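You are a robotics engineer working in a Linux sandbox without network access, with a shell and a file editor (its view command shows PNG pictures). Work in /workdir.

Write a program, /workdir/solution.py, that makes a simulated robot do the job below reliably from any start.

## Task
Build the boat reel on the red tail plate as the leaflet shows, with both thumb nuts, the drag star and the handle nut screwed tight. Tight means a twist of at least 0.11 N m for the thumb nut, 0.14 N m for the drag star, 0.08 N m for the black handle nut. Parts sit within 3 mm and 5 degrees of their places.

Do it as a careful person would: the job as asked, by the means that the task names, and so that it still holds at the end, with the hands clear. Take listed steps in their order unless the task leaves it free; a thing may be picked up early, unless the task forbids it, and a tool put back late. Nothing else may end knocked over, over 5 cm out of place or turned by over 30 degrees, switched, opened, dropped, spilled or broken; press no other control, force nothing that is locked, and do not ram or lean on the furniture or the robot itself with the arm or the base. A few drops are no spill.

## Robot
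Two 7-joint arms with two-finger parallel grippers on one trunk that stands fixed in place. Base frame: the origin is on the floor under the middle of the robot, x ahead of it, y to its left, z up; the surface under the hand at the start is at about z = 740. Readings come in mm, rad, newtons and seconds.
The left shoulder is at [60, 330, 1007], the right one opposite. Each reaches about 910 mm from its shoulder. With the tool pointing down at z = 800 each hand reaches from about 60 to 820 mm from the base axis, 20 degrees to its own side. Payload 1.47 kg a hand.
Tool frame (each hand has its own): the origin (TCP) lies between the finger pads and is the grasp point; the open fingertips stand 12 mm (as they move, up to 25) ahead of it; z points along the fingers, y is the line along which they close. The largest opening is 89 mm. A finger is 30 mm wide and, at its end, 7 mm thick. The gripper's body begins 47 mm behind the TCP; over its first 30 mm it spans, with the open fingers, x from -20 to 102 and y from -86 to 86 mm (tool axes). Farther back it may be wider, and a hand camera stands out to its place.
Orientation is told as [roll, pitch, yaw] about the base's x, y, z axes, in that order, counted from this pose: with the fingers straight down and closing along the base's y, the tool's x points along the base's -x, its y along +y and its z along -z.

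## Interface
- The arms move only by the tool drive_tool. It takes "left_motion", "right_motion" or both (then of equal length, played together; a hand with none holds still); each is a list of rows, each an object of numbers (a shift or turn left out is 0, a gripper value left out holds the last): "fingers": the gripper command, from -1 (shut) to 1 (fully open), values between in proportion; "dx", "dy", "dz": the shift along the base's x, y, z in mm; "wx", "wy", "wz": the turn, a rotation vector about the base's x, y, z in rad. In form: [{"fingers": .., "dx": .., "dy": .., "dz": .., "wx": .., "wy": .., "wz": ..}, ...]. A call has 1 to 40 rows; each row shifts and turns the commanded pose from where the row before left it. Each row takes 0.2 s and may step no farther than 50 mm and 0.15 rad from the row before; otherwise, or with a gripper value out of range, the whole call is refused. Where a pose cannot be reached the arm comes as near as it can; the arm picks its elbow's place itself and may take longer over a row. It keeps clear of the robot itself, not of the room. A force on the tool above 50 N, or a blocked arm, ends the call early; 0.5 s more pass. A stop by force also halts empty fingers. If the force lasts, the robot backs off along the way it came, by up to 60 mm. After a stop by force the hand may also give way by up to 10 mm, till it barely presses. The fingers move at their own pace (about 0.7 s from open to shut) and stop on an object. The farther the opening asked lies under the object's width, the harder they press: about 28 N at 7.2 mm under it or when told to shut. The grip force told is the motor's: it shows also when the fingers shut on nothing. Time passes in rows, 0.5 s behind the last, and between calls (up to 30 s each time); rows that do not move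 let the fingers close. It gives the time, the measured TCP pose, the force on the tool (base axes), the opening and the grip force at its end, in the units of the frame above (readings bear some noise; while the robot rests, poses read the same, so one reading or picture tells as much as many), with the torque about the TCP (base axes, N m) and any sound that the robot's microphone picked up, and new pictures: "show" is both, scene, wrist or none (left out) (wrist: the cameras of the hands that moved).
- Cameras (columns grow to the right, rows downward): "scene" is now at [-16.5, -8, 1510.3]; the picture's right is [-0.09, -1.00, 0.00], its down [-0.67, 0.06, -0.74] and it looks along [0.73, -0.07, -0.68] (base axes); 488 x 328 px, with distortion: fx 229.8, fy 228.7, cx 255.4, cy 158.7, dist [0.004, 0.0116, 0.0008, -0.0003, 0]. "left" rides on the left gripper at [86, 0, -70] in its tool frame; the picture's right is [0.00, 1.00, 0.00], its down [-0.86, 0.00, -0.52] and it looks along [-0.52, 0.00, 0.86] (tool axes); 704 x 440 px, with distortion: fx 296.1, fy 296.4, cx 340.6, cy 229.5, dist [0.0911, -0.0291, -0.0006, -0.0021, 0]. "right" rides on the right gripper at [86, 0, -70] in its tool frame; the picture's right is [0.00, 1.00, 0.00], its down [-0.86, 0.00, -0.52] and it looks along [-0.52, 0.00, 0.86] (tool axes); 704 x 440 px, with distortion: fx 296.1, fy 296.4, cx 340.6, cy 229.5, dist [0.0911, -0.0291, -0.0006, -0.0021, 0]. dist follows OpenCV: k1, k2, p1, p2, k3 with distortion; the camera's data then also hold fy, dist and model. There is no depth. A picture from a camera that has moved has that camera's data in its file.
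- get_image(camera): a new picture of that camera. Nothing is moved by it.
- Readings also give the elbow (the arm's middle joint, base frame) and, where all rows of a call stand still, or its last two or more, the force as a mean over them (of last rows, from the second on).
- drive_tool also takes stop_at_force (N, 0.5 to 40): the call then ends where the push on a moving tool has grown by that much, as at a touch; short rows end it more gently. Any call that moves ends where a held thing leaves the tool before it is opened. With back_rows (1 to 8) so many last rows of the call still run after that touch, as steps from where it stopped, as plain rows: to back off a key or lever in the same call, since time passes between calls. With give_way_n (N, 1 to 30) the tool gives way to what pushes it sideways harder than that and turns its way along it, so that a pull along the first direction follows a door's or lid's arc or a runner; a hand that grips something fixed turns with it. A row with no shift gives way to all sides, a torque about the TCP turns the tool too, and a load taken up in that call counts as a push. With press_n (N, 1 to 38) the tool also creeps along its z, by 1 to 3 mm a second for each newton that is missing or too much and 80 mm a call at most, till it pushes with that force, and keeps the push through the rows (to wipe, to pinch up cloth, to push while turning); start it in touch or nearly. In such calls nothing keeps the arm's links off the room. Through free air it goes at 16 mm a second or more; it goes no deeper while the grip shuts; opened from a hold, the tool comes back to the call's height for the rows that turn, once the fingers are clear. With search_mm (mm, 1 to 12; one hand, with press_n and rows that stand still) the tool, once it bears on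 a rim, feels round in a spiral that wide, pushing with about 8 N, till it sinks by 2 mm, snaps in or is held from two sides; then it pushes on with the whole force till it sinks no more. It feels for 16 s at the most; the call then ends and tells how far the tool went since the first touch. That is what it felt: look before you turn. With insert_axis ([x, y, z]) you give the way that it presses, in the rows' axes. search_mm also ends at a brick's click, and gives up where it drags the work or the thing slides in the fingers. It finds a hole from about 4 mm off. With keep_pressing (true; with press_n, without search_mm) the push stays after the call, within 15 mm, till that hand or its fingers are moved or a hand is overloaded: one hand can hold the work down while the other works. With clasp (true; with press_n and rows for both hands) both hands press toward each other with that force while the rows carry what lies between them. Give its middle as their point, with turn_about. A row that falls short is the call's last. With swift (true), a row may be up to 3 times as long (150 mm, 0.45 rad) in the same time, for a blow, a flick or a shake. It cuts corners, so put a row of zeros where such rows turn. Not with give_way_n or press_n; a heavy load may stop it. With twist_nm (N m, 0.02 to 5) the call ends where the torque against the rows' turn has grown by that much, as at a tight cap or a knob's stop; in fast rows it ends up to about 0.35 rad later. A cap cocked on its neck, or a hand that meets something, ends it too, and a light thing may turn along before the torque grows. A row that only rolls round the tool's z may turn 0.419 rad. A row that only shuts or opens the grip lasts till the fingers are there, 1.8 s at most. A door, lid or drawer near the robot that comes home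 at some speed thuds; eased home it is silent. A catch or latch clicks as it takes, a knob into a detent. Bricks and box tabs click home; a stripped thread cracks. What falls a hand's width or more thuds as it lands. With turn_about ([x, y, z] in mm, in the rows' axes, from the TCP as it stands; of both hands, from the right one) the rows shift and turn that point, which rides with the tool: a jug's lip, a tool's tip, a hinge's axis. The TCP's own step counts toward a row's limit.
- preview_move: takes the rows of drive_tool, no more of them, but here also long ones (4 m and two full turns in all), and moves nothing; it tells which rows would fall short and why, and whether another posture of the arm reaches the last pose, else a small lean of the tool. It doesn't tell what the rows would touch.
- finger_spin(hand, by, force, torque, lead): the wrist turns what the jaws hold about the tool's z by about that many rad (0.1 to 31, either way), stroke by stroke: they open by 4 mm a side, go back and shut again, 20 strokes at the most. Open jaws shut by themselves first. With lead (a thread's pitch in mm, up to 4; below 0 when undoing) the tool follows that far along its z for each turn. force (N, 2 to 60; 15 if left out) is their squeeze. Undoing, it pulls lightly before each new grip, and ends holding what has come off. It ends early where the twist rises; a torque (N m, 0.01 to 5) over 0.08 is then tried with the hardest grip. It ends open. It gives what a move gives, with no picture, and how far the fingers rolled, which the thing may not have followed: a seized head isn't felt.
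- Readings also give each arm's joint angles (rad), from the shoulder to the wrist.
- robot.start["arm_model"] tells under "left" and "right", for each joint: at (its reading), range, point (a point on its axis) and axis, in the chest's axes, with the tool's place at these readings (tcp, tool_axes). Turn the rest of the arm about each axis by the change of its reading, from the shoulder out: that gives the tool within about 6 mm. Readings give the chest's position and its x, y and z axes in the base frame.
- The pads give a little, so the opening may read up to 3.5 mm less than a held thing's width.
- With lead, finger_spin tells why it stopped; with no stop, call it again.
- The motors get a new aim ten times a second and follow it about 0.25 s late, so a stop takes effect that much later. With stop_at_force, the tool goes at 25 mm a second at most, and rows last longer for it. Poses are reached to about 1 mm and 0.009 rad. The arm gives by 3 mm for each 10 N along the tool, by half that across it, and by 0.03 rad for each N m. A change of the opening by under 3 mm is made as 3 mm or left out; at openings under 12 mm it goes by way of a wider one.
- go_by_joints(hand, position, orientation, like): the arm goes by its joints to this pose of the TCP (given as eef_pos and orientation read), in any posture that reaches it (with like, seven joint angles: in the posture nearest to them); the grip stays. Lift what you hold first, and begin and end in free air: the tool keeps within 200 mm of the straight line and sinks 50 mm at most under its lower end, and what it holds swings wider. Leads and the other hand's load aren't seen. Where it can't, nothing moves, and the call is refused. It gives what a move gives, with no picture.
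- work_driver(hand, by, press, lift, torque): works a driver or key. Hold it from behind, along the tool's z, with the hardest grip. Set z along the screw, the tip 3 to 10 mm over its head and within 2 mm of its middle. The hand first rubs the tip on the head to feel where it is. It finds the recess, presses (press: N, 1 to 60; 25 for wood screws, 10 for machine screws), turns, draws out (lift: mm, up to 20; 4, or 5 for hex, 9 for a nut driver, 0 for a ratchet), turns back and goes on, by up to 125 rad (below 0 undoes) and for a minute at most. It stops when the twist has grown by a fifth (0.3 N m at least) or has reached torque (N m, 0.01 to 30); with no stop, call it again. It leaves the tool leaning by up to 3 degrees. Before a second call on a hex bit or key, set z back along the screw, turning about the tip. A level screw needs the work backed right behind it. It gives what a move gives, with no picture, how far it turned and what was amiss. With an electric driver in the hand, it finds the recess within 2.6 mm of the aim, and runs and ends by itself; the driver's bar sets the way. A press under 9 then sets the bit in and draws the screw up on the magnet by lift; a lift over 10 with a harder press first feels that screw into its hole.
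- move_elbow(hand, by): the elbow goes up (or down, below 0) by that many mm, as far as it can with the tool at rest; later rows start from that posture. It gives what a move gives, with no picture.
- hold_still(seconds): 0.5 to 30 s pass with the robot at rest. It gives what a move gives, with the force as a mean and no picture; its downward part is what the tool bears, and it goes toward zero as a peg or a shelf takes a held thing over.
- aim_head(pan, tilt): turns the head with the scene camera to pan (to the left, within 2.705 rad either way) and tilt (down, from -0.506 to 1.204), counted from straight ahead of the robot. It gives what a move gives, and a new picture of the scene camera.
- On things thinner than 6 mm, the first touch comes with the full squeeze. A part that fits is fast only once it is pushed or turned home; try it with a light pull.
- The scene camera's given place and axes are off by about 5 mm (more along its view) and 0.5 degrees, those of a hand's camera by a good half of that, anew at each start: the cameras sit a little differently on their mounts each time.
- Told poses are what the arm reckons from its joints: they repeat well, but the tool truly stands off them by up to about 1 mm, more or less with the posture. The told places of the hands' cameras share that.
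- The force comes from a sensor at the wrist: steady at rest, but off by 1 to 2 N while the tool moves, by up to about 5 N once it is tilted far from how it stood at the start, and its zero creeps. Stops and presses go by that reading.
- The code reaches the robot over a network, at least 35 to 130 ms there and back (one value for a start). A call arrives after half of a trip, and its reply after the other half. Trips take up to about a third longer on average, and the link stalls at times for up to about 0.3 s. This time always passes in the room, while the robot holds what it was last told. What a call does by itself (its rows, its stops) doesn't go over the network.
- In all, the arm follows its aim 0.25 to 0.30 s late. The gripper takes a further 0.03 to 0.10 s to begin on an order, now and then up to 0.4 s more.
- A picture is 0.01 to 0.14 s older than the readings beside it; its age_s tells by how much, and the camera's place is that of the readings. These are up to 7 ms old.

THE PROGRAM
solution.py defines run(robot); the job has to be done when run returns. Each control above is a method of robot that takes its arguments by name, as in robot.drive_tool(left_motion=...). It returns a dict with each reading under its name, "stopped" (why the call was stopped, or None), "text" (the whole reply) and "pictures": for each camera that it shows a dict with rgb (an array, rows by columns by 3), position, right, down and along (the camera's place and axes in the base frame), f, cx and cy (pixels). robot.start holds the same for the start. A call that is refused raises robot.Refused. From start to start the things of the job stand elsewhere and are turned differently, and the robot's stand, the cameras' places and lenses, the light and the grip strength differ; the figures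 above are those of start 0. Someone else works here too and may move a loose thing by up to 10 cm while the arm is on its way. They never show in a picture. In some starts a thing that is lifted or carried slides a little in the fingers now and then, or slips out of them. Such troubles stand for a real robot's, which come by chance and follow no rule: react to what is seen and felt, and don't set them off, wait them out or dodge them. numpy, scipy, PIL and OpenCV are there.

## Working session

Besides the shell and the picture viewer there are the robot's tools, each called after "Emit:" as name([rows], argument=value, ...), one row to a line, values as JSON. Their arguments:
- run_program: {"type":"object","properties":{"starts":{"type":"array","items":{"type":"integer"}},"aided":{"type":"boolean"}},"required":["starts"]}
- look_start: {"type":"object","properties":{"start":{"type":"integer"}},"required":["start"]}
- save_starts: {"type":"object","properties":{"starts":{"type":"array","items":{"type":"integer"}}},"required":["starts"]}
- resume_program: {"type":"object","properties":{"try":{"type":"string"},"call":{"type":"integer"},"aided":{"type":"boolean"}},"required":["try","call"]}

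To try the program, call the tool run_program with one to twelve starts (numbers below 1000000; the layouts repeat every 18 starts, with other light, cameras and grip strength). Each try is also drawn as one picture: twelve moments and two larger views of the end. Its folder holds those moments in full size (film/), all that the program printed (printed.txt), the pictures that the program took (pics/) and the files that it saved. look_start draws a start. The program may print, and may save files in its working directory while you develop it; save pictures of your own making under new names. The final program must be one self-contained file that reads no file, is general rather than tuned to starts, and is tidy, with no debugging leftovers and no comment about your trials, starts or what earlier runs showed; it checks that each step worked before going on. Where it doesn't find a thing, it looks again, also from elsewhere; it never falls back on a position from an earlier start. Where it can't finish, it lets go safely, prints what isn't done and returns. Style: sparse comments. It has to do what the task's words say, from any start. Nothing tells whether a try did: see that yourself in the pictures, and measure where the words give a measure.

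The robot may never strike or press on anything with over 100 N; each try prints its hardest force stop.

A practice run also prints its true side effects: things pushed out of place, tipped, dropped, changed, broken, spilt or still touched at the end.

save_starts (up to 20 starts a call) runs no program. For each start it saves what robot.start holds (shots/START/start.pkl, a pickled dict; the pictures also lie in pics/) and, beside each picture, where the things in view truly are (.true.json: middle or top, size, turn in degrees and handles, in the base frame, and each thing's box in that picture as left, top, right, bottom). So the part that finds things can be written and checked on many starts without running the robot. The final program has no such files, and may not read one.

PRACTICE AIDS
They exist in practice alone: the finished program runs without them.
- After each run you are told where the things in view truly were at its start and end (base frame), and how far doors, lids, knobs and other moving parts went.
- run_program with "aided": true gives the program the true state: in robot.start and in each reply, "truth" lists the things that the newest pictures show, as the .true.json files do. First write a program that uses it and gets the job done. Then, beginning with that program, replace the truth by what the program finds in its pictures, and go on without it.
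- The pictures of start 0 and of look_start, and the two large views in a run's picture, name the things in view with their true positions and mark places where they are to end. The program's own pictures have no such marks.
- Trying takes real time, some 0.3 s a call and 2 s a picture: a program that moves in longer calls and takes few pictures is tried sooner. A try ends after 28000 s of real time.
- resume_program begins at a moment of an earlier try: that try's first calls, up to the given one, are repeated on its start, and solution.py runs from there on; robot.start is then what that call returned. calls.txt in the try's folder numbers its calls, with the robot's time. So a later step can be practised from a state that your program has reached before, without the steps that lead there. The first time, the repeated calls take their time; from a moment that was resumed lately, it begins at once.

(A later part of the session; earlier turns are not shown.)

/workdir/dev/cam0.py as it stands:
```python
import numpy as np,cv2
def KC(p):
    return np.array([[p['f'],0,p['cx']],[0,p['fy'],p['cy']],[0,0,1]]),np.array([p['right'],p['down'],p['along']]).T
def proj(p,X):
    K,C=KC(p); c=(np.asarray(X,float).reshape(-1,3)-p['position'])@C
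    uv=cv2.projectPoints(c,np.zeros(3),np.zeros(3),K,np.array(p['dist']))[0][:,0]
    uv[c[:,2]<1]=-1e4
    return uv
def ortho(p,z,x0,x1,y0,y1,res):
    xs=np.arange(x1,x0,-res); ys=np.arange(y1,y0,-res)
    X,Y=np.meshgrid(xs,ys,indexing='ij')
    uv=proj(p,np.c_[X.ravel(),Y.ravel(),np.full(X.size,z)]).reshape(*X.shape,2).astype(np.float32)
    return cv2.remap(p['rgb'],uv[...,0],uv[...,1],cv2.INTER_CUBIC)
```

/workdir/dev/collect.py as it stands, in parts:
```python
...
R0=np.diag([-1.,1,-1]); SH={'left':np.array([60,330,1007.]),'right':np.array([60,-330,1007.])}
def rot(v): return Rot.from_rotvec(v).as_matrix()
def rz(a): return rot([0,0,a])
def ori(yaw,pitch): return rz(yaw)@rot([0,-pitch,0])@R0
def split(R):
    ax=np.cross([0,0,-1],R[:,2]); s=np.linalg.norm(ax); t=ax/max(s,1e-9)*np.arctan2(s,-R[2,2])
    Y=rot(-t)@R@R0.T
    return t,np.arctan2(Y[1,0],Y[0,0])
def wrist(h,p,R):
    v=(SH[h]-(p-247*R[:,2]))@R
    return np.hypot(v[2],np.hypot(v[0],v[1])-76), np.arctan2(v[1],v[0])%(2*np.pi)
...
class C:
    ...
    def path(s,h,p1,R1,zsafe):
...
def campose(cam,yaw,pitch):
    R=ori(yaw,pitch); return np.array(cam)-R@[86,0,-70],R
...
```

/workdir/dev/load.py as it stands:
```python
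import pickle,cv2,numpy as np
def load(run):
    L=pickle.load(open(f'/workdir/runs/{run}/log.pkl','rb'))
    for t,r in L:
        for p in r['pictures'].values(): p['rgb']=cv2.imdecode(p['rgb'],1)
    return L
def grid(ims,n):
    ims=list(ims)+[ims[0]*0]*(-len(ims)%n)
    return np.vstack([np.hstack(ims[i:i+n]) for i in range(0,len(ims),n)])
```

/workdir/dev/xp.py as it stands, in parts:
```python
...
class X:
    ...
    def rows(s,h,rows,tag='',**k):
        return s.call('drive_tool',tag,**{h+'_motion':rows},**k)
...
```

```bash
cd /workdir; grep -A17 "== start 10 " alltrue.txt; cat runs/007_start4/calls.txt | head -5 | cut -c1-200; python - <<'E'
import sys; sys.path.insert(0,'dev')
from load import *
L=load('007_start4')
print(L[17][1]['truth']); print(L[17][1]['text'])
ims=[]
import cam0
for i in (17,21,23,25,28,30,38,39,42,44,47,49,51,53,11,13):
    t,r=L[i]; p=list(r['pictures'].values())[0]
    X=eval(t.split('@')[1]) if '@' in t else [640,-50,790]
    u,v=cam0.proj(p,X)[0]; w=130 if any(k in t for k in('bridge','cover','crank','reel','spool')) else 45
    ims.append(cv2.resize(cv2.getRectSubPix(p['rgb'],(2*w,2*w),(u,v)),(330,330),interpolation=cv2.INTER_CUBIC)[::-1,::-1,::-1])
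cv2.imwrite('v/a.png',grid(ims,4))
E
```

```text
== start 10 [428.5, 175.0, 1010.7] [542.7, -264.0, 1002.3] [0.1, 0.0, 1007.1] [-0.012, 0.89]
    black drag washer  [542, -190, 760] [27, 27, 3] yaw -90.0 tilt 0 [759.0, 762.0] 
    black handle nut   [477, -237, 748] [18, 18, 16] yaw -173.0 tilt 0 [740.0, 755.0] 
    brass main gear    [666, 404, 744] [32, 32, 8] yaw -28.0 tilt 0 [740.0, 748.0] 
    brass spacer       [693, -330, 762] [24, 24, 21] yaw -31.0 tilt 0 [752.0, 773.0] 
    bridge plate       [656, 270, 794] [94, 94, 69] yaw -90.0 tilt 0 [760.0, 829.0] 
    crank handle       [645, -395, 769] [18, 97, 34] yaw -90.0 tilt 0 [752.0, 786.0] 
    drag star          [704, -461, 744] [52, 54, 9] yaw -14.0 tilt 0 [740.0, 749.0] 
    drive board        [610, -295, 751] [270, 200, 23] yaw -90.0 tilt 0 [740.0, 763.0] 
    frame pillar       [473, 296, 762] [12, 12, 44] yaw 140.0 tilt 0 [740.0, 784.0] 
    frame pillar       [498, 349, 762] [12, 12, 44] yaw 126.0 tilt 0 [740.0, 784.0] 
    red side cover     [635, -199, 767] [94, 94, 30] yaw -172.0 tilt 0 [752.0, 782.0] 
    reel foot          [622, 140, 774] [17, 76, 44] yaw -149.0 tilt 0 [752.0, 796.0] 
    steel pinion       [429, 125, 746] [13, 13, 12] yaw 166.0 tilt 0 [740.0, 752.0] 
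    thumb nut          [560, -346, 757] [18, 18, 10] yaw -79.0 tilt 0 [752.0, 761.0] 
    thumb nut          [582, -481, 745] [18, 18, 10] yaw -81.0 tilt 0 [740.0, 750.0] 
    yellow spool       [443, 51, 761] [58, 58, 42] yaw 59.0 tilt 0 [740.0, 782.0] 
== start 11 [461.2, 194.2, 993.6] [415.9, -203.2, 1090.8] [-0.1, -0.0, 1006.9] [-0.255, 0.792]
1 2.8 s drive_tool
2 5.7 s drive_tool
3 8.1 s drive_tool
4 10.3 s drive_tool
5 12.0 s drive_tool
[{'name': 'yellow spool', 'centre': [583.0, 131.0, 773.0], 'size': [58.0, 58.0, 42.0], 'yaw': -4.0, 'tilt': 0, 'foot_top_z': [752.0, 794.0]}, {'name': 'frame pillar', 'centre': [523.0, 121.0, 762.0], 'size': [12.0, 12.0, 44.0], 'yaw': 58.0, 'tilt': 0, 'foot_top_z': [740.0, 784.0]}, {'name': 'frame pillar', 'centre': [764.0, 42.0, 762.0], 'size': [12.0, 12.0, 44.0], 'yaw': 1.0, 'tilt': 0, 'foot_top_z': [740.0, 784.0]}, {'name': 'reel foot', 'centre': [553.0, 287.0, 759.0], 'size': [17.0, 76.0, 44.0], 'yaw': -180.0, 'tilt': 89, 'foot_top_z': [739.0, 778.0]}, {'name': 'bridge plate', 'centre': [706.0, 320.0, 794.0], 'size': [94.0, 94.0, 69.0], 'yaw': -90.0, 'tilt': 0, 'foot_top_z': [760.0, 829.0]}, {'name': 'steel pinion', 'centre': [800.0, 355.0, 746.0], 'size': [13.0, 13.0, 12.0], 'yaw': -156.0, 'tilt': 0, 'foot_top_z': [740.0, 752.0]}, {'name': 'brass main gear', 'centre': [873.0, 315.0, 744.0], 'size': [32.0, 32.0, 8.0], 'yaw': 102.0, 'tilt': 0, 'foot_top_z': [740.0, 748.0]}, {'name': 'black drag washer', 'centre': [592.0, -140.0, 760.0], 'size': [27.0, 27.0, 3.0], 'yaw': -90.0, 'tilt': 0, 'foot_top_z': [759.0, 762.0]}, {'name': 'brass spacer', 'centre': [545.0, -275.0, 755.0], 'size': [24.0, 24.0, 21.0], 'yaw': 151.0, 'tilt': 31, 'foot_top_z': [738.0, 772.0]}, {'name': 'red side cover', 'centre': [708.0, -193.0, 767.0], 'size': [94.0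, 94.0, 30.0], 'yaw': 21.0, 'tilt': 0, 'foot_top_z': [752.0, 782.0]}, {'name': 'crank handle', 'centre': [695.0, -345.0, 769.0], 'size': [18.0, 97.0, 34.0], 'yaw': -90.0, 'tilt': 0, 'foot_top_z': [752.0, 786.0]}, {'name': 'thumb nut', 'centre': [741.0, -385.0, 749.0], 'size': [18.0, 18.0, 10.0], 'yaw': -180.0, 'tilt': 90, 'foot_top_z': [736.0, 761.0]}, {'name': 'thumb nut', 'centre': [683.0, -399.0, 745.0], 'size': [18.0, 18.0, 10.0], 'yaw': 61.0, 'tilt': 0, 'foot_top_z': [740.0, 750.0]}, {'name': 'drag star', 'centre': [478.0, -94.0, 744.0], 'size': [52.0, 54.0, 9.0], 'yaw': 166.0, 'tilt': 0, 'foot_top_z': [740.0, 749.0]}, {'name': 'black handle nut', 'centre': [522.0, -409.0, 748.0], 'size': [18.0, 18.0, 16.0], 'yaw': 83.0, 'tilt': 0, 'foot_top_z': [740.0, 755.0]}, {'name': 'tail plate', 'centre': [640.0, -6.0, 797.0], 'size': [106.0, 94.0, 90.0], 'yaw': -90.0, 'tilt': 0, 'foot_top_z': [752.0, 842.0]}]
t: 39.5
left_eef_pos: [750.7, 39.0, 895.8]
left_orientation: [0.002, -0.3, 0.256]
left_wrist_force: [-0.3, 0.2, -0.2]
left_wrist_torque: [-0.04, -0.05, -0.01]
left_gripper_width: 88.8
left_gripper_force: 0.0
left_joint angles: [0.201, 1.021, 0.572, 0.864, -0.744, 1.185, -2.176]
left_elbow: [321.9, 248.1, 1122.1]
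right_eef_pos: [318.4, -420.1, 948.1]
right_orientation: [0.003, 0.3, -3.141]
right_wrist_force: [0.0, -0.4, -0.1]
right_wrist_torque: [0.07, 0.03, 0.0]
right_gripper_width: 88.8
right_gripper_force: 0.1
right_joint angles: [0.035, -1.068, -0.435, 2.908, -0.375, 0.983, -0.077]
right_elbow: [-173.1, -359.9, 1189.9]
left joints allow a turn about the tool's z of: [0.873, -5.585]
chest position: [0.0, -0.1, 1006.9]
chest axes: [[1.0, 0.0, 0.0], [0.0, 1.0, 0.0], [0.0, 0.0, 1.0]]
head pan, tilt: [-0.063, 0.869]
```

View /workdir/v/a.png

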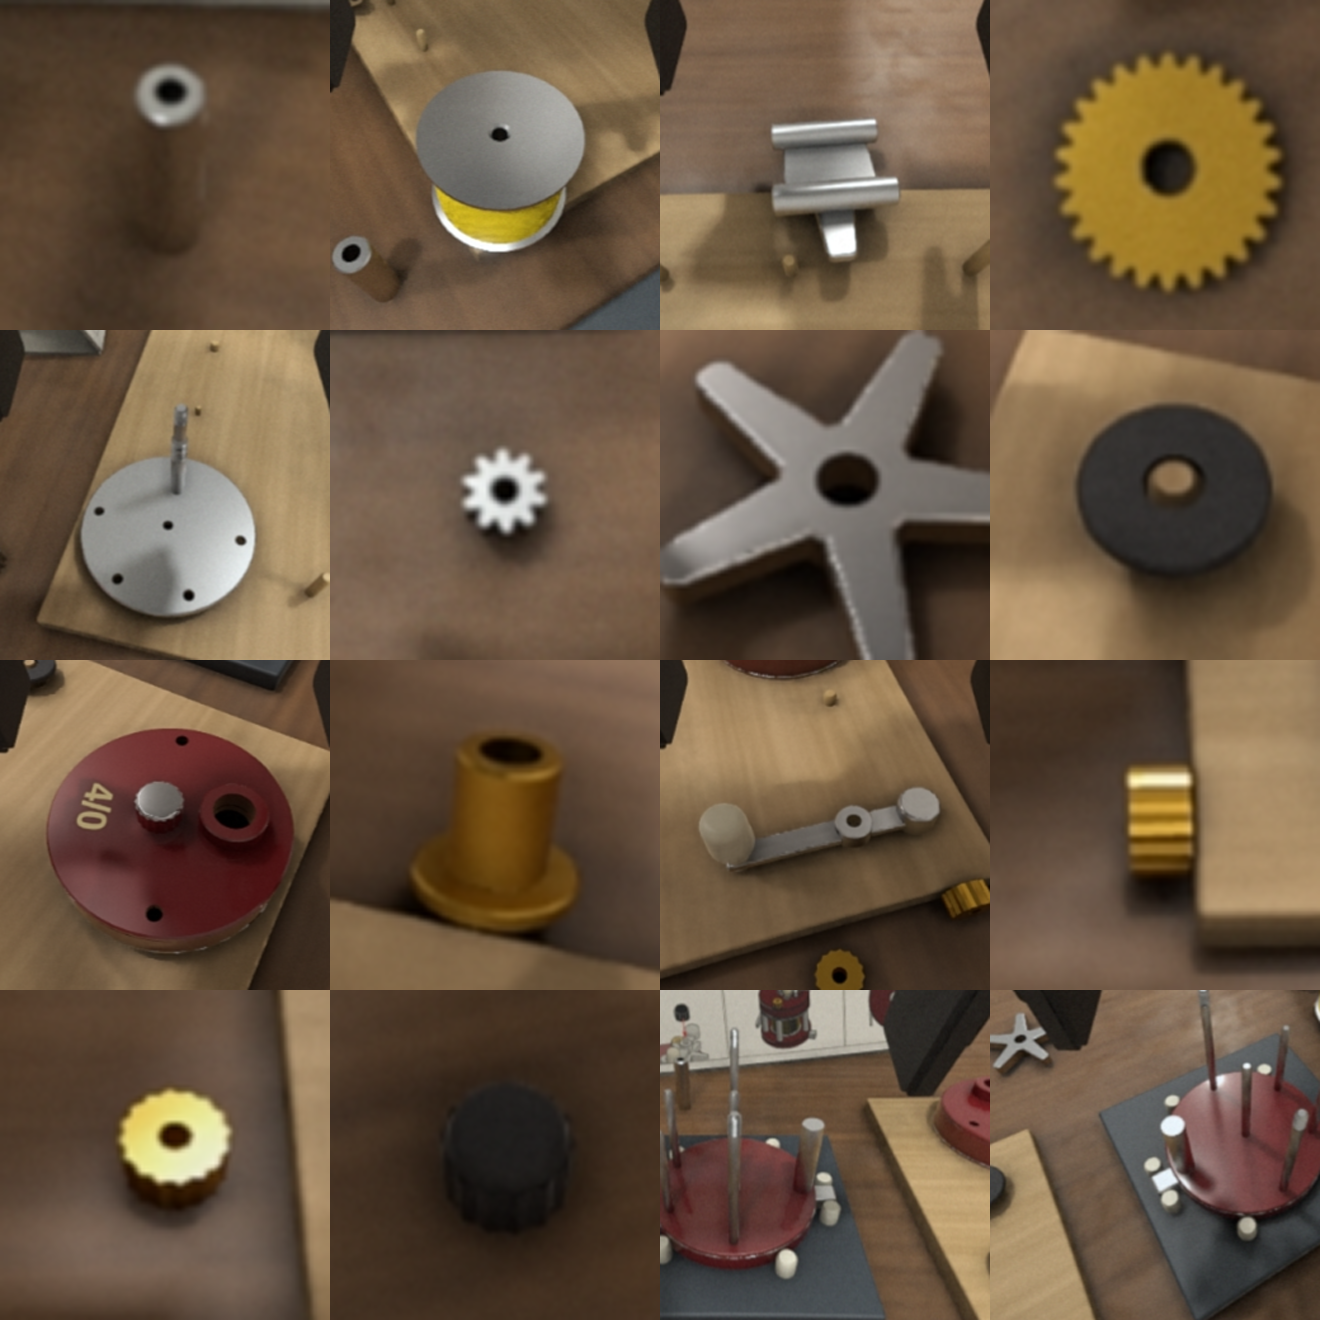

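```bash
cd /workdir; cat > dev/rec.py <<'E'
"""Dev-only wrapper: logs every call (arguments, reply, pictures) to log.pkl as a stream."""
import pickle, cv2, numpy as np, time
class Rec:
    def __init__(s,robot,n0=0):
        s._r=robot; s.start=robot.start; s.Refused=robot.Refused; s.n=n0; s.tag=''
        s._f=open('log.pkl','wb'); s._t=open('log.txt','w'); s._keep('start',{},robot.start)
    def note(s,*a): print(*a,file=s._t,flush=True)
    def _keep(s,name,kw,r):
        r=dict(r); r['pictures']={c:{**p,'rgb':cv2.imencode('.png',p['rgb'])[1]} for c,p in r.get('pictures',{}).items()}
        r['call']=(s.n,name,kw); pickle.dump((s.tag,r),s._f); s._f.flush()
        if name=='start' or 't' not in r: return
        hs=[h for h in('left','right') if h+'_motion' in kw or kw.get('hand')==h]
        o={k:v for k,v in kw.items() if 'motion' not in k and k not in('show','hand')}
        x=[l for l in r['text'].split('\n') if l and not l.startswith(('t:','left_','right_','chest','head','left joints','right joints'))]
        f=lambda v,d:' '.join('%.*f'%(d,a) for a in v)
        s.note(s.n,'%.1f'%r['t'],s.tag,'' if name=='drive_tool' else name,o or '',*['%s[%s|%s] F[%s] M[%s] w%.1f g%.0f'%(h[0],f(r[h+'_eef_pos'],1),f(r[h+'_orientation'],3),f(r[h+'_wrist_force'],1),f(r[h+'_wrist_torque'],2),r[h+'_gripper_width'],r[h+'_gripper_force']) for h in hs],x or '')
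    def __getattr__(s,name):
        fn=getattr(s._r,name)
        def call(**kw):
            r=fn(**kw); s.n+=1; s._keep(name,kw,r); return r
        return call
def stream(run,decode=True):
    out=[]
    with open(f'/workdir/runs/{run}/log.pkl','rb') as f:
        while True:
            try: t,r=pickle.load(f)
            except (EOFError,pickle.UnpicklingError): break
            if decode:
                for p in r['pictures'].values(): p['rgb']=cv2.imdecode(p['rgb'],1)
            out.append((t,r))
    return out
E
cat > dev/phys.py <<'E'
import numpy as np, cv2
from collect import rot,rz,ori,split,wrist,campose,R0,Rot
from rec import Rec
class P:
    def __init__(s,robot,n0=0):
        s.robot=Rec(robot,n0); s.r=robot.start; s.aim={h:s.pose(h) for h in('left','right')}; s.T={}
    def pose(s,h): return np.array(s.r[h+'_eef_pos']), Rot.from_euler('xyz',s.r[h+'_orientation']).as_matrix()@R0
    def drive(s,h,poses,w=None,**kw):
        p0,Ra=s.aim[h]; rows=[]
        for p,R in poses:
            rows.append(dict(zip(['dx','dy','dz','wx','wy','wz'],map(float,[*(p-p0),*Rot.from_matrix(R@Ra.T).as_rotvec()])))); p0,Ra=p,R
        if w is not None: rows[0]['fingers']=float(np.clip(w/44.4-1,-1,1))
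        s.r=r=s.robot.drive_tool(**{h+'_motion':rows},**kw); p,R=s.pose(h)
        if r['stopped'] or 'press_n' in kw: s.aim[h]=(p,R)
        elif np.linalg.norm(p-p0)<1.2 and kw.get('swift'): s.aim[h]=(p0+0.3*(p-p0),Ra)
        else: s.aim[h]=(p0,Ra)
        return r
    def travel(s,h,p1,R1,zsafe=0,w=None,step=50,**kw):
        p1=np.array(p1,float); p0,Ra=s.aim[h]; t0,y0=split(Ra); t1,y1=split(R1)
        j=s.r[h+'_joint angles'][6]; psi=np.pi+(j if h=='left' else -j)
        m=wrist(h,p0,Ra)[1]; m+=2*np.pi*round((psi-m)/2/np.pi)
        dy=y1-y0; dy+=2*np.pi*round((wrist(h,p1,R1)[1]-m-dy)/2/np.pi)
        a=p0.copy(); b=p1.copy(); a[2]=max(a[2],zsafe); b[2]=max(b[2],zsafe); P=[]
        def seg(pa,pb,ta,tb,ya,yb):
            n=int(np.ceil(max(np.linalg.norm(pb-pa)/step,(np.linalg.norm(tb-ta)+abs(yb-ya))/0.3,1e-3)))
            for u in np.arange(1,n+1)/n: P.append((pa+(pb-pa)*u,rot(ta+(tb-ta)*u)@rz(ya+(yb-ya)*u)@R0))
        if a[2]>p0[2]: seg(p0,a,t0,t0,y0,y0); P.append(P[-1])
        seg(a,b,t0,t1,y0,y0+dy)
        if b[2]>p1[2]: P.append(P[-1]); seg(b,p1,t1,t1,y1,y1)
        return s.drive(h,P+P[-1:],w,swift=True,**kw)
    def dz(s,h,z,step=10,w=None,xy=None,**kw):
        p,R=s.aim[h]; q=np.array([*(p[:2] if xy is None else xy),z]); n=int(np.ceil(np.linalg.norm(q-p)/step+1e-6))
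        return s.drive(h,[(p+(q-p)*u/n,R) for u in range(1,n+1)],w,**kw)
    def grip(s,h,w,**kw): return s.drive(h,[s.aim[h]],w,**kw)
    def find(s,name,near):
        c=[t for t in s.r['truth'] if name in t['name']]
        return min(c,key=lambda t:np.linalg.norm(np.array(t['centre'][:2])-near)) if c else None
    def park(s,h): s.travel(h,*campose([380,420 if h=='left' else -420,1040],np.pi,-0.3),900,w=89)
def tip(w): return np.interp(w,[0,13,21.4,34.3,43.9,56.1,66.7,77.9,88.8],[24.3,25,25,24.5,23.6,21.8,19.4,16.2,12.3])
J=np.array([590,-106+6.]) 
def put(s,h,name,near,off,zg,width,target,ztop,zseat,zrel,gyaw,sym,err=(0,0),xo=0,h0=0):
    """off: grasp point in part frame rel. bbox centre; zg: fingertip height over part bottom; target: xy of grasp point; gyaw: tool yaw at the reel"""
    s.robot.tag=name.replace(' ','_')
    s.travel(h,[*near,880],ori(np.pi,0),900,w=89,show='wrist'); t=s.find(name,near); s.robot.note('TRUE',t)
    y=np.radians(t['yaw']+90) if not sym else 0; c=np.array(t['centre'][:2])+(rz(y)@[*off,0])[:2]; zb=t['foot_top_z'][0]
    R=ori(gyaw+y,0); c=c+R[:2,0]*xo; z=zb+zg+tip(width)
    s.travel(h,[*c,t['foot_top_z'][1]+45],R,0,w=min(89,width+16),show='wrist')
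    s.dz(h,z,stop_at_force=6); s.grip(h,0,show='wrist'); s.robot.note('TRUE',s.find(name,c))
    R=ori(gyaw,0); xy=J+target+R[:2,0]*xo+err; dzz=zg+tip(width)
    s.dz(h,z+25,5); s.travel(h,[*xy,ztop+dzz+6],R,max(ztop,842)+dzz+30,show='wrist'); s.robot.note('TRUE',s.find(name,J))
    r=s.dz(h,ztop+dzz-6,1.5,stop_at_force=3)
    if not r['stopped']: r=s.dz(h,zrel+dzz,4,stop_at_force=4)
    for k in range(3):
        if not r['stopped'] or s.pose(h)[0][2]<zrel+dzz+2: break
        s.drive(h,[s.aim[h]]*2,press_n=8,search_mm=4,show='wrist'); r=s.dz(h,zrel+dzz,3,stop_at_force=5)
    s.grip(h,width+6,show='wrist'); s.dz(h,925,20,show='wrist'); s.robot.note('TRUE',s.find(name,J+target))
def run(robot):
    s=P(robot); pi=np.pi
    s.park('left'); s.park('right')
    put(s,'left','spool',[443,51],(0,0),34,58,(0,0),828,764,764,pi+np.radians(-59),1)
    put(s,'left','foot',[622,140],(0,-3.1),34,46.6,(0,35),817,764,764,pi/2,0)
    put(s,'left','pillar',[473,296],(0,0),32,12,(-39,0),842,764,776,pi,1)
    put(s,'left','pillar',[498,349],(0,0),32,12,(39,0),842,764,776,pi,1,err=(1.5,0))
    put(s,'left','bridge',[656,270],(0,-22),12,7.5,(0,-22),842,808,808,pi/2,0)
    put(s,'left','pinion',[429,125],(0,0),2,13.4,(0,0),828,811,811,pi/2,1)
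    put(s,'left','main gear',[666,404],(0,0),1.5,32,(0,-22),877,811,811,pi/2,1)
    s.park('left')
    put(s,'right','washer',[542,-190],(0,0),-2,27,(0,-22),877,819,823,-pi/2,1)
    put(s,'right','spacer',[693,-330],(0,0),8,13,(0,-22),877,822,822,-pi/2,1)
    put(s,'right','cover',[635,-199],(0,-22),21.5,24,(0,-22),877,811,811,-pi/2,0)
E
cat > solution.py <<'E'
import sys; sys.path.insert(0,'/workdir/dev')
from phys import run
E
```

```text
(no output)
```

Emit:
run_program(starts=[10], aided=true)

```text
start 10: the program ran to its end; ended at 304 s after 115 calls; force stops 0; side effects: boat pinion on the floor; boat gear on the floor; picture: runs/009_start10/film.png
truly, at the start (base frame, mm): yellow spool middle [443.0, 51.0, 761.0], turned 59.0 degrees; frame pillar middle [498.0, 349.0, 762.0], turned 126.0 degrees; frame pillar middle [473.0, 296.0, 762.0], turned 140.0 degrees; reel foot middle [622.0, 140.0, 774.0], turned -149.0 degrees; bridge plate middle [656.0, 270.0, 794.0], turned -90.0 degrees; steel pinion middle [429.0, 125.0, 746.0], turned 166.0 degrees; brass main gear middle [666.0, 404.0, 744.0], turned -28.0 degrees; black drag washer middle [542.0, -190.0, 760.0], turned -90.0 degrees; brass spacer middle [693.0, -330.0, 762.0], turned -31.0 degrees; red side cover middle [635.0, -199.0, 767.0], turned -172.0 degrees; crank handle middle [645.0, -395.0, 769.0], turned -90.0 degrees; thumb nut middle [560.0, -346.0, 757.0], turned -79.0 degrees; thumb nut middle [582.0, -481.0, 745.0], turned -81.0 degrees; drag star middle [704.0, -461.0, 744.0], turned -14.0 degrees; black handle nut middle [477.0, -237.0, 748.0], turned -173.0 degrees; drive board middle [610.0, -295.0, 751.0], turned -90.0 degrees
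truly, at the end (base frame, mm): yellow spool middle [379.0, 10.0, 761.0], turned 60.0 degrees; frame pillar middle [752.0, 11.0, 746.0], turned 57.0 degrees; frame pillar middle [307.0, -98.0, 746.0], turned 4.0 degrees; reel foot middle [603.0, -60.0, 786.0], turned -58.0 degrees; bridge plate middle [564.0, -133.0, 789.0], turned -78.0 degrees; black drag washer middle [625.0, -151.0, 741.0], turned -117.0 degrees; brass spacer middle [586.0, -157.0, 761.0], turned -39.0 degrees; red side cover middle [552.0, -95.0, 808.0], turned -147.0 degrees; crank handle middle [645.0, -399.0, 769.0], turned -89.0 degrees; thumb nut middle [560.0, -351.0, 757.0], turned -78.0 degrees; thumb nut middle [582.0, -481.0, 745.0], turned -81.0 degrees; drag star middle [704.0, -461.0, 744.0], turned -14.0 degrees; black handle nut middle [477.0, -237.0, 748.0], turned -173.0 degrees; tail plate middle [593.0, -55.0, 797.0], turned -62.0 degrees; reel jig middle [590.0, -50.0, 751.0], turned -90.0 degrees; drive board middle [609.0, -300.0, 751.0], turned -89.0 degrees
```

```bash
cd /workdir; sed -i 's/J=np.array(\[590,-106+6.\]) /J=np.array([590,-50.])/' dev/phys.py; grep -n "^J=" dev/phys.py; sed -n 1,14p runs/009_start10/log.txt | cut -c1-260
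```

```text
40:J=np.array([590,-50.])
1 3.3   {'swift': True} l[318.3 419.9 948.1|-0.002 0.302 -3.141] F[0.2 -0.3 0.1] M[0.05 0.04 0.02] w88.8 g0 
2 6.5   {'swift': True} r[317.9 -420.5 948.1|0.000 0.304 3.141] F[0.5 0.6 0.5] M[-0.08 0.08 -0.03] w88.8 g0 
3 9.3 spool  {'swift': True} l[442.9 51.0 879.9|0.002 -0.002 3.138] F[0.2 0.0 0.2] M[0.00 0.02 0.00] w88.8 g0 
TRUE {'name': 'yellow spool', 'centre': [443.0, 51.0, 761.0], 'size': [58.0, 58.0, 42.0], 'yaw': 59.0, 'tilt': 0, 'foot_top_z': [740.0, 782.0]}
4 11.0 spool  {'swift': True} l[442.5 50.5 827.3|0.002 -0.003 2.112] F[0.4 -0.1 0.0] M[0.01 0.05 0.01] w73.9 g0 
5 12.9 spool  {'stop_at_force': 6} l[443.0 50.5 795.6|0.002 -0.004 2.115] F[0.1 -0.5 -0.1] M[0.07 0.02 0.01] w73.9 g0 
6 14.4 spool   l[442.9 50.6 795.3|0.002 -0.004 2.110] F[0.2 0.0 0.0] M[0.00 0.03 0.00] w0.0 g19 
TRUE {'name': 'yellow spool', 'centre': [379.0, 10.0, 761.0], 'size': [58.0, 58.0, 42.0], 'yaw': 60.0, 'tilt': 0, 'foot_top_z': [740.0, 782.0]}
7 16.2 spool   l[443.2 50.8 821.1|0.002 -0.004 2.110] F[-0.1 0.1 -0.1] M[-0.01 -0.01 0.00] w0.0 g19 
8 19.4 spool  {'swift': True} l[589.8 -100.1 890.3|0.000 0.002 2.110] F[0.1 -0.2 0.0] M[0.03 0.02 0.00] w0.0 g19 
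TRUE {'name': 'yellow spool', 'centre': [379.0, 10.0, 761.0], 'size': [58.0, 58.0, 42.0], 'yaw': 60.0, 'tilt': 0, 'foot_top_z': [740.0, 782.0]}
9 21.9 spool  {'stop_at_force': 3} l[590.1 -99.8 878.0|0.000 0.002 2.110] F[0.1 0.2 0.0] M[-0.04 0.01 -0.01] w0.0 g19 
10 25.2 spool  {'stop_at_force': 4} l[589.7 -100.3 834.0|0.000 0.000 2.110] F[0.0 0.3 1.5] M[0.02 0.06 0.01] w0.0 g20 ["stopped in row 14 (left hand): the force on the tool changed by as much as was asked; the commanded pose now lies on the row's line, as far 
11 42.4 spool  {'press_n': 8, 'search_mm': 4} l[583.7 -104.2 825.4|-0.003 0.005 2.112] F[-2.9 0.8 8.8] M[0.12 -0.04 0.06] w0.0 g19 ['the left tool went since the first touch: [-6.2, -3.8, -8.6]']
```

Emit:
run_program(starts=[10], aided=true)

```text
start 10: the program ran to its end; ended at 544 s after 141 calls; force stops 0; side effects: none; picture: runs/010_start10/film.png
truly, at the start (base frame, mm): yellow spool middle [443.0, 51.0, 761.0], turned 59.0 degrees; frame pillar middle [498.0, 349.0, 762.0], turned 126.0 degrees; frame pillar middle [473.0, 296.0, 762.0], turned 140.0 degrees; reel foot middle [622.0, 140.0, 774.0], turned -149.0 degrees; bridge plate middle [656.0, 270.0, 794.0], turned -90.0 degrees; steel pinion middle [429.0, 125.0, 746.0], turned 166.0 degrees; brass main gear middle [666.0, 404.0, 744.0], turned -28.0 degrees; black drag washer middle [542.0, -190.0, 760.0], turned -90.0 degrees; brass spacer middle [693.0, -330.0, 762.0], turned -31.0 degrees; red side cover middle [635.0, -199.0, 767.0], turned -172.0 degrees; crank handle middle [645.0, -395.0, 769.0], turned -90.0 degrees; thumb nut middle [560.0, -346.0, 757.0], turned -79.0 degrees; thumb nut middle [582.0, -481.0, 745.0], turned -81.0 degrees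; drag star middle [704.0, -461.0, 744.0], turned -14.0 degrees; black handle nut middle [477.0, -237.0, 748.0], turned -173.0 degrees; drive board middle [610.0, -295.0, 751.0], turned -90.0 degrees
truly, at the end (base frame, mm): yellow spool middle [589.0, -50.0, 787.0], turned 61.0 degrees; frame pillar middle [498.0, 348.0, 762.0], turned 123.0 degrees; frame pillar middle [473.0, 296.0, 762.0], turned 149.0 degrees; reel foot middle [589.0, -12.0, 788.0], turned -89.0 degrees; bridge plate middle [590.0, -50.0, 845.0], turned -89.0 degrees; brass main gear middle [590.0, -74.0, 829.0], turned -33.0 degrees; black drag washer middle [590.0, -74.0, 834.0], turned -86.0 degrees; brass spacer middle [590.0, -74.0, 847.0], turned -3.0 degrees; red side cover middle [587.0, -50.0, 840.0], turned -81.0 degrees; crank handle middle [645.0, -395.0, 769.0], turned -90.0 degrees; thumb nut middle [560.0, -346.0, 757.0], turned -79.0 degrees; thumb nut middle [582.0, -481.0, 745.0], turned -81.0 degrees; drag star middle [704.0, -461.0, 744.0], turned -14.0 degrees; black handle nut middle [477.0, -237.0, 748.0], turned -173.0 degrees; tail plate middle [590.0, -56.0, 797.0], turned -89.0 degrees; reel jig middle [590.0, -50.0, 751.0], turned -90.0 degrees
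```

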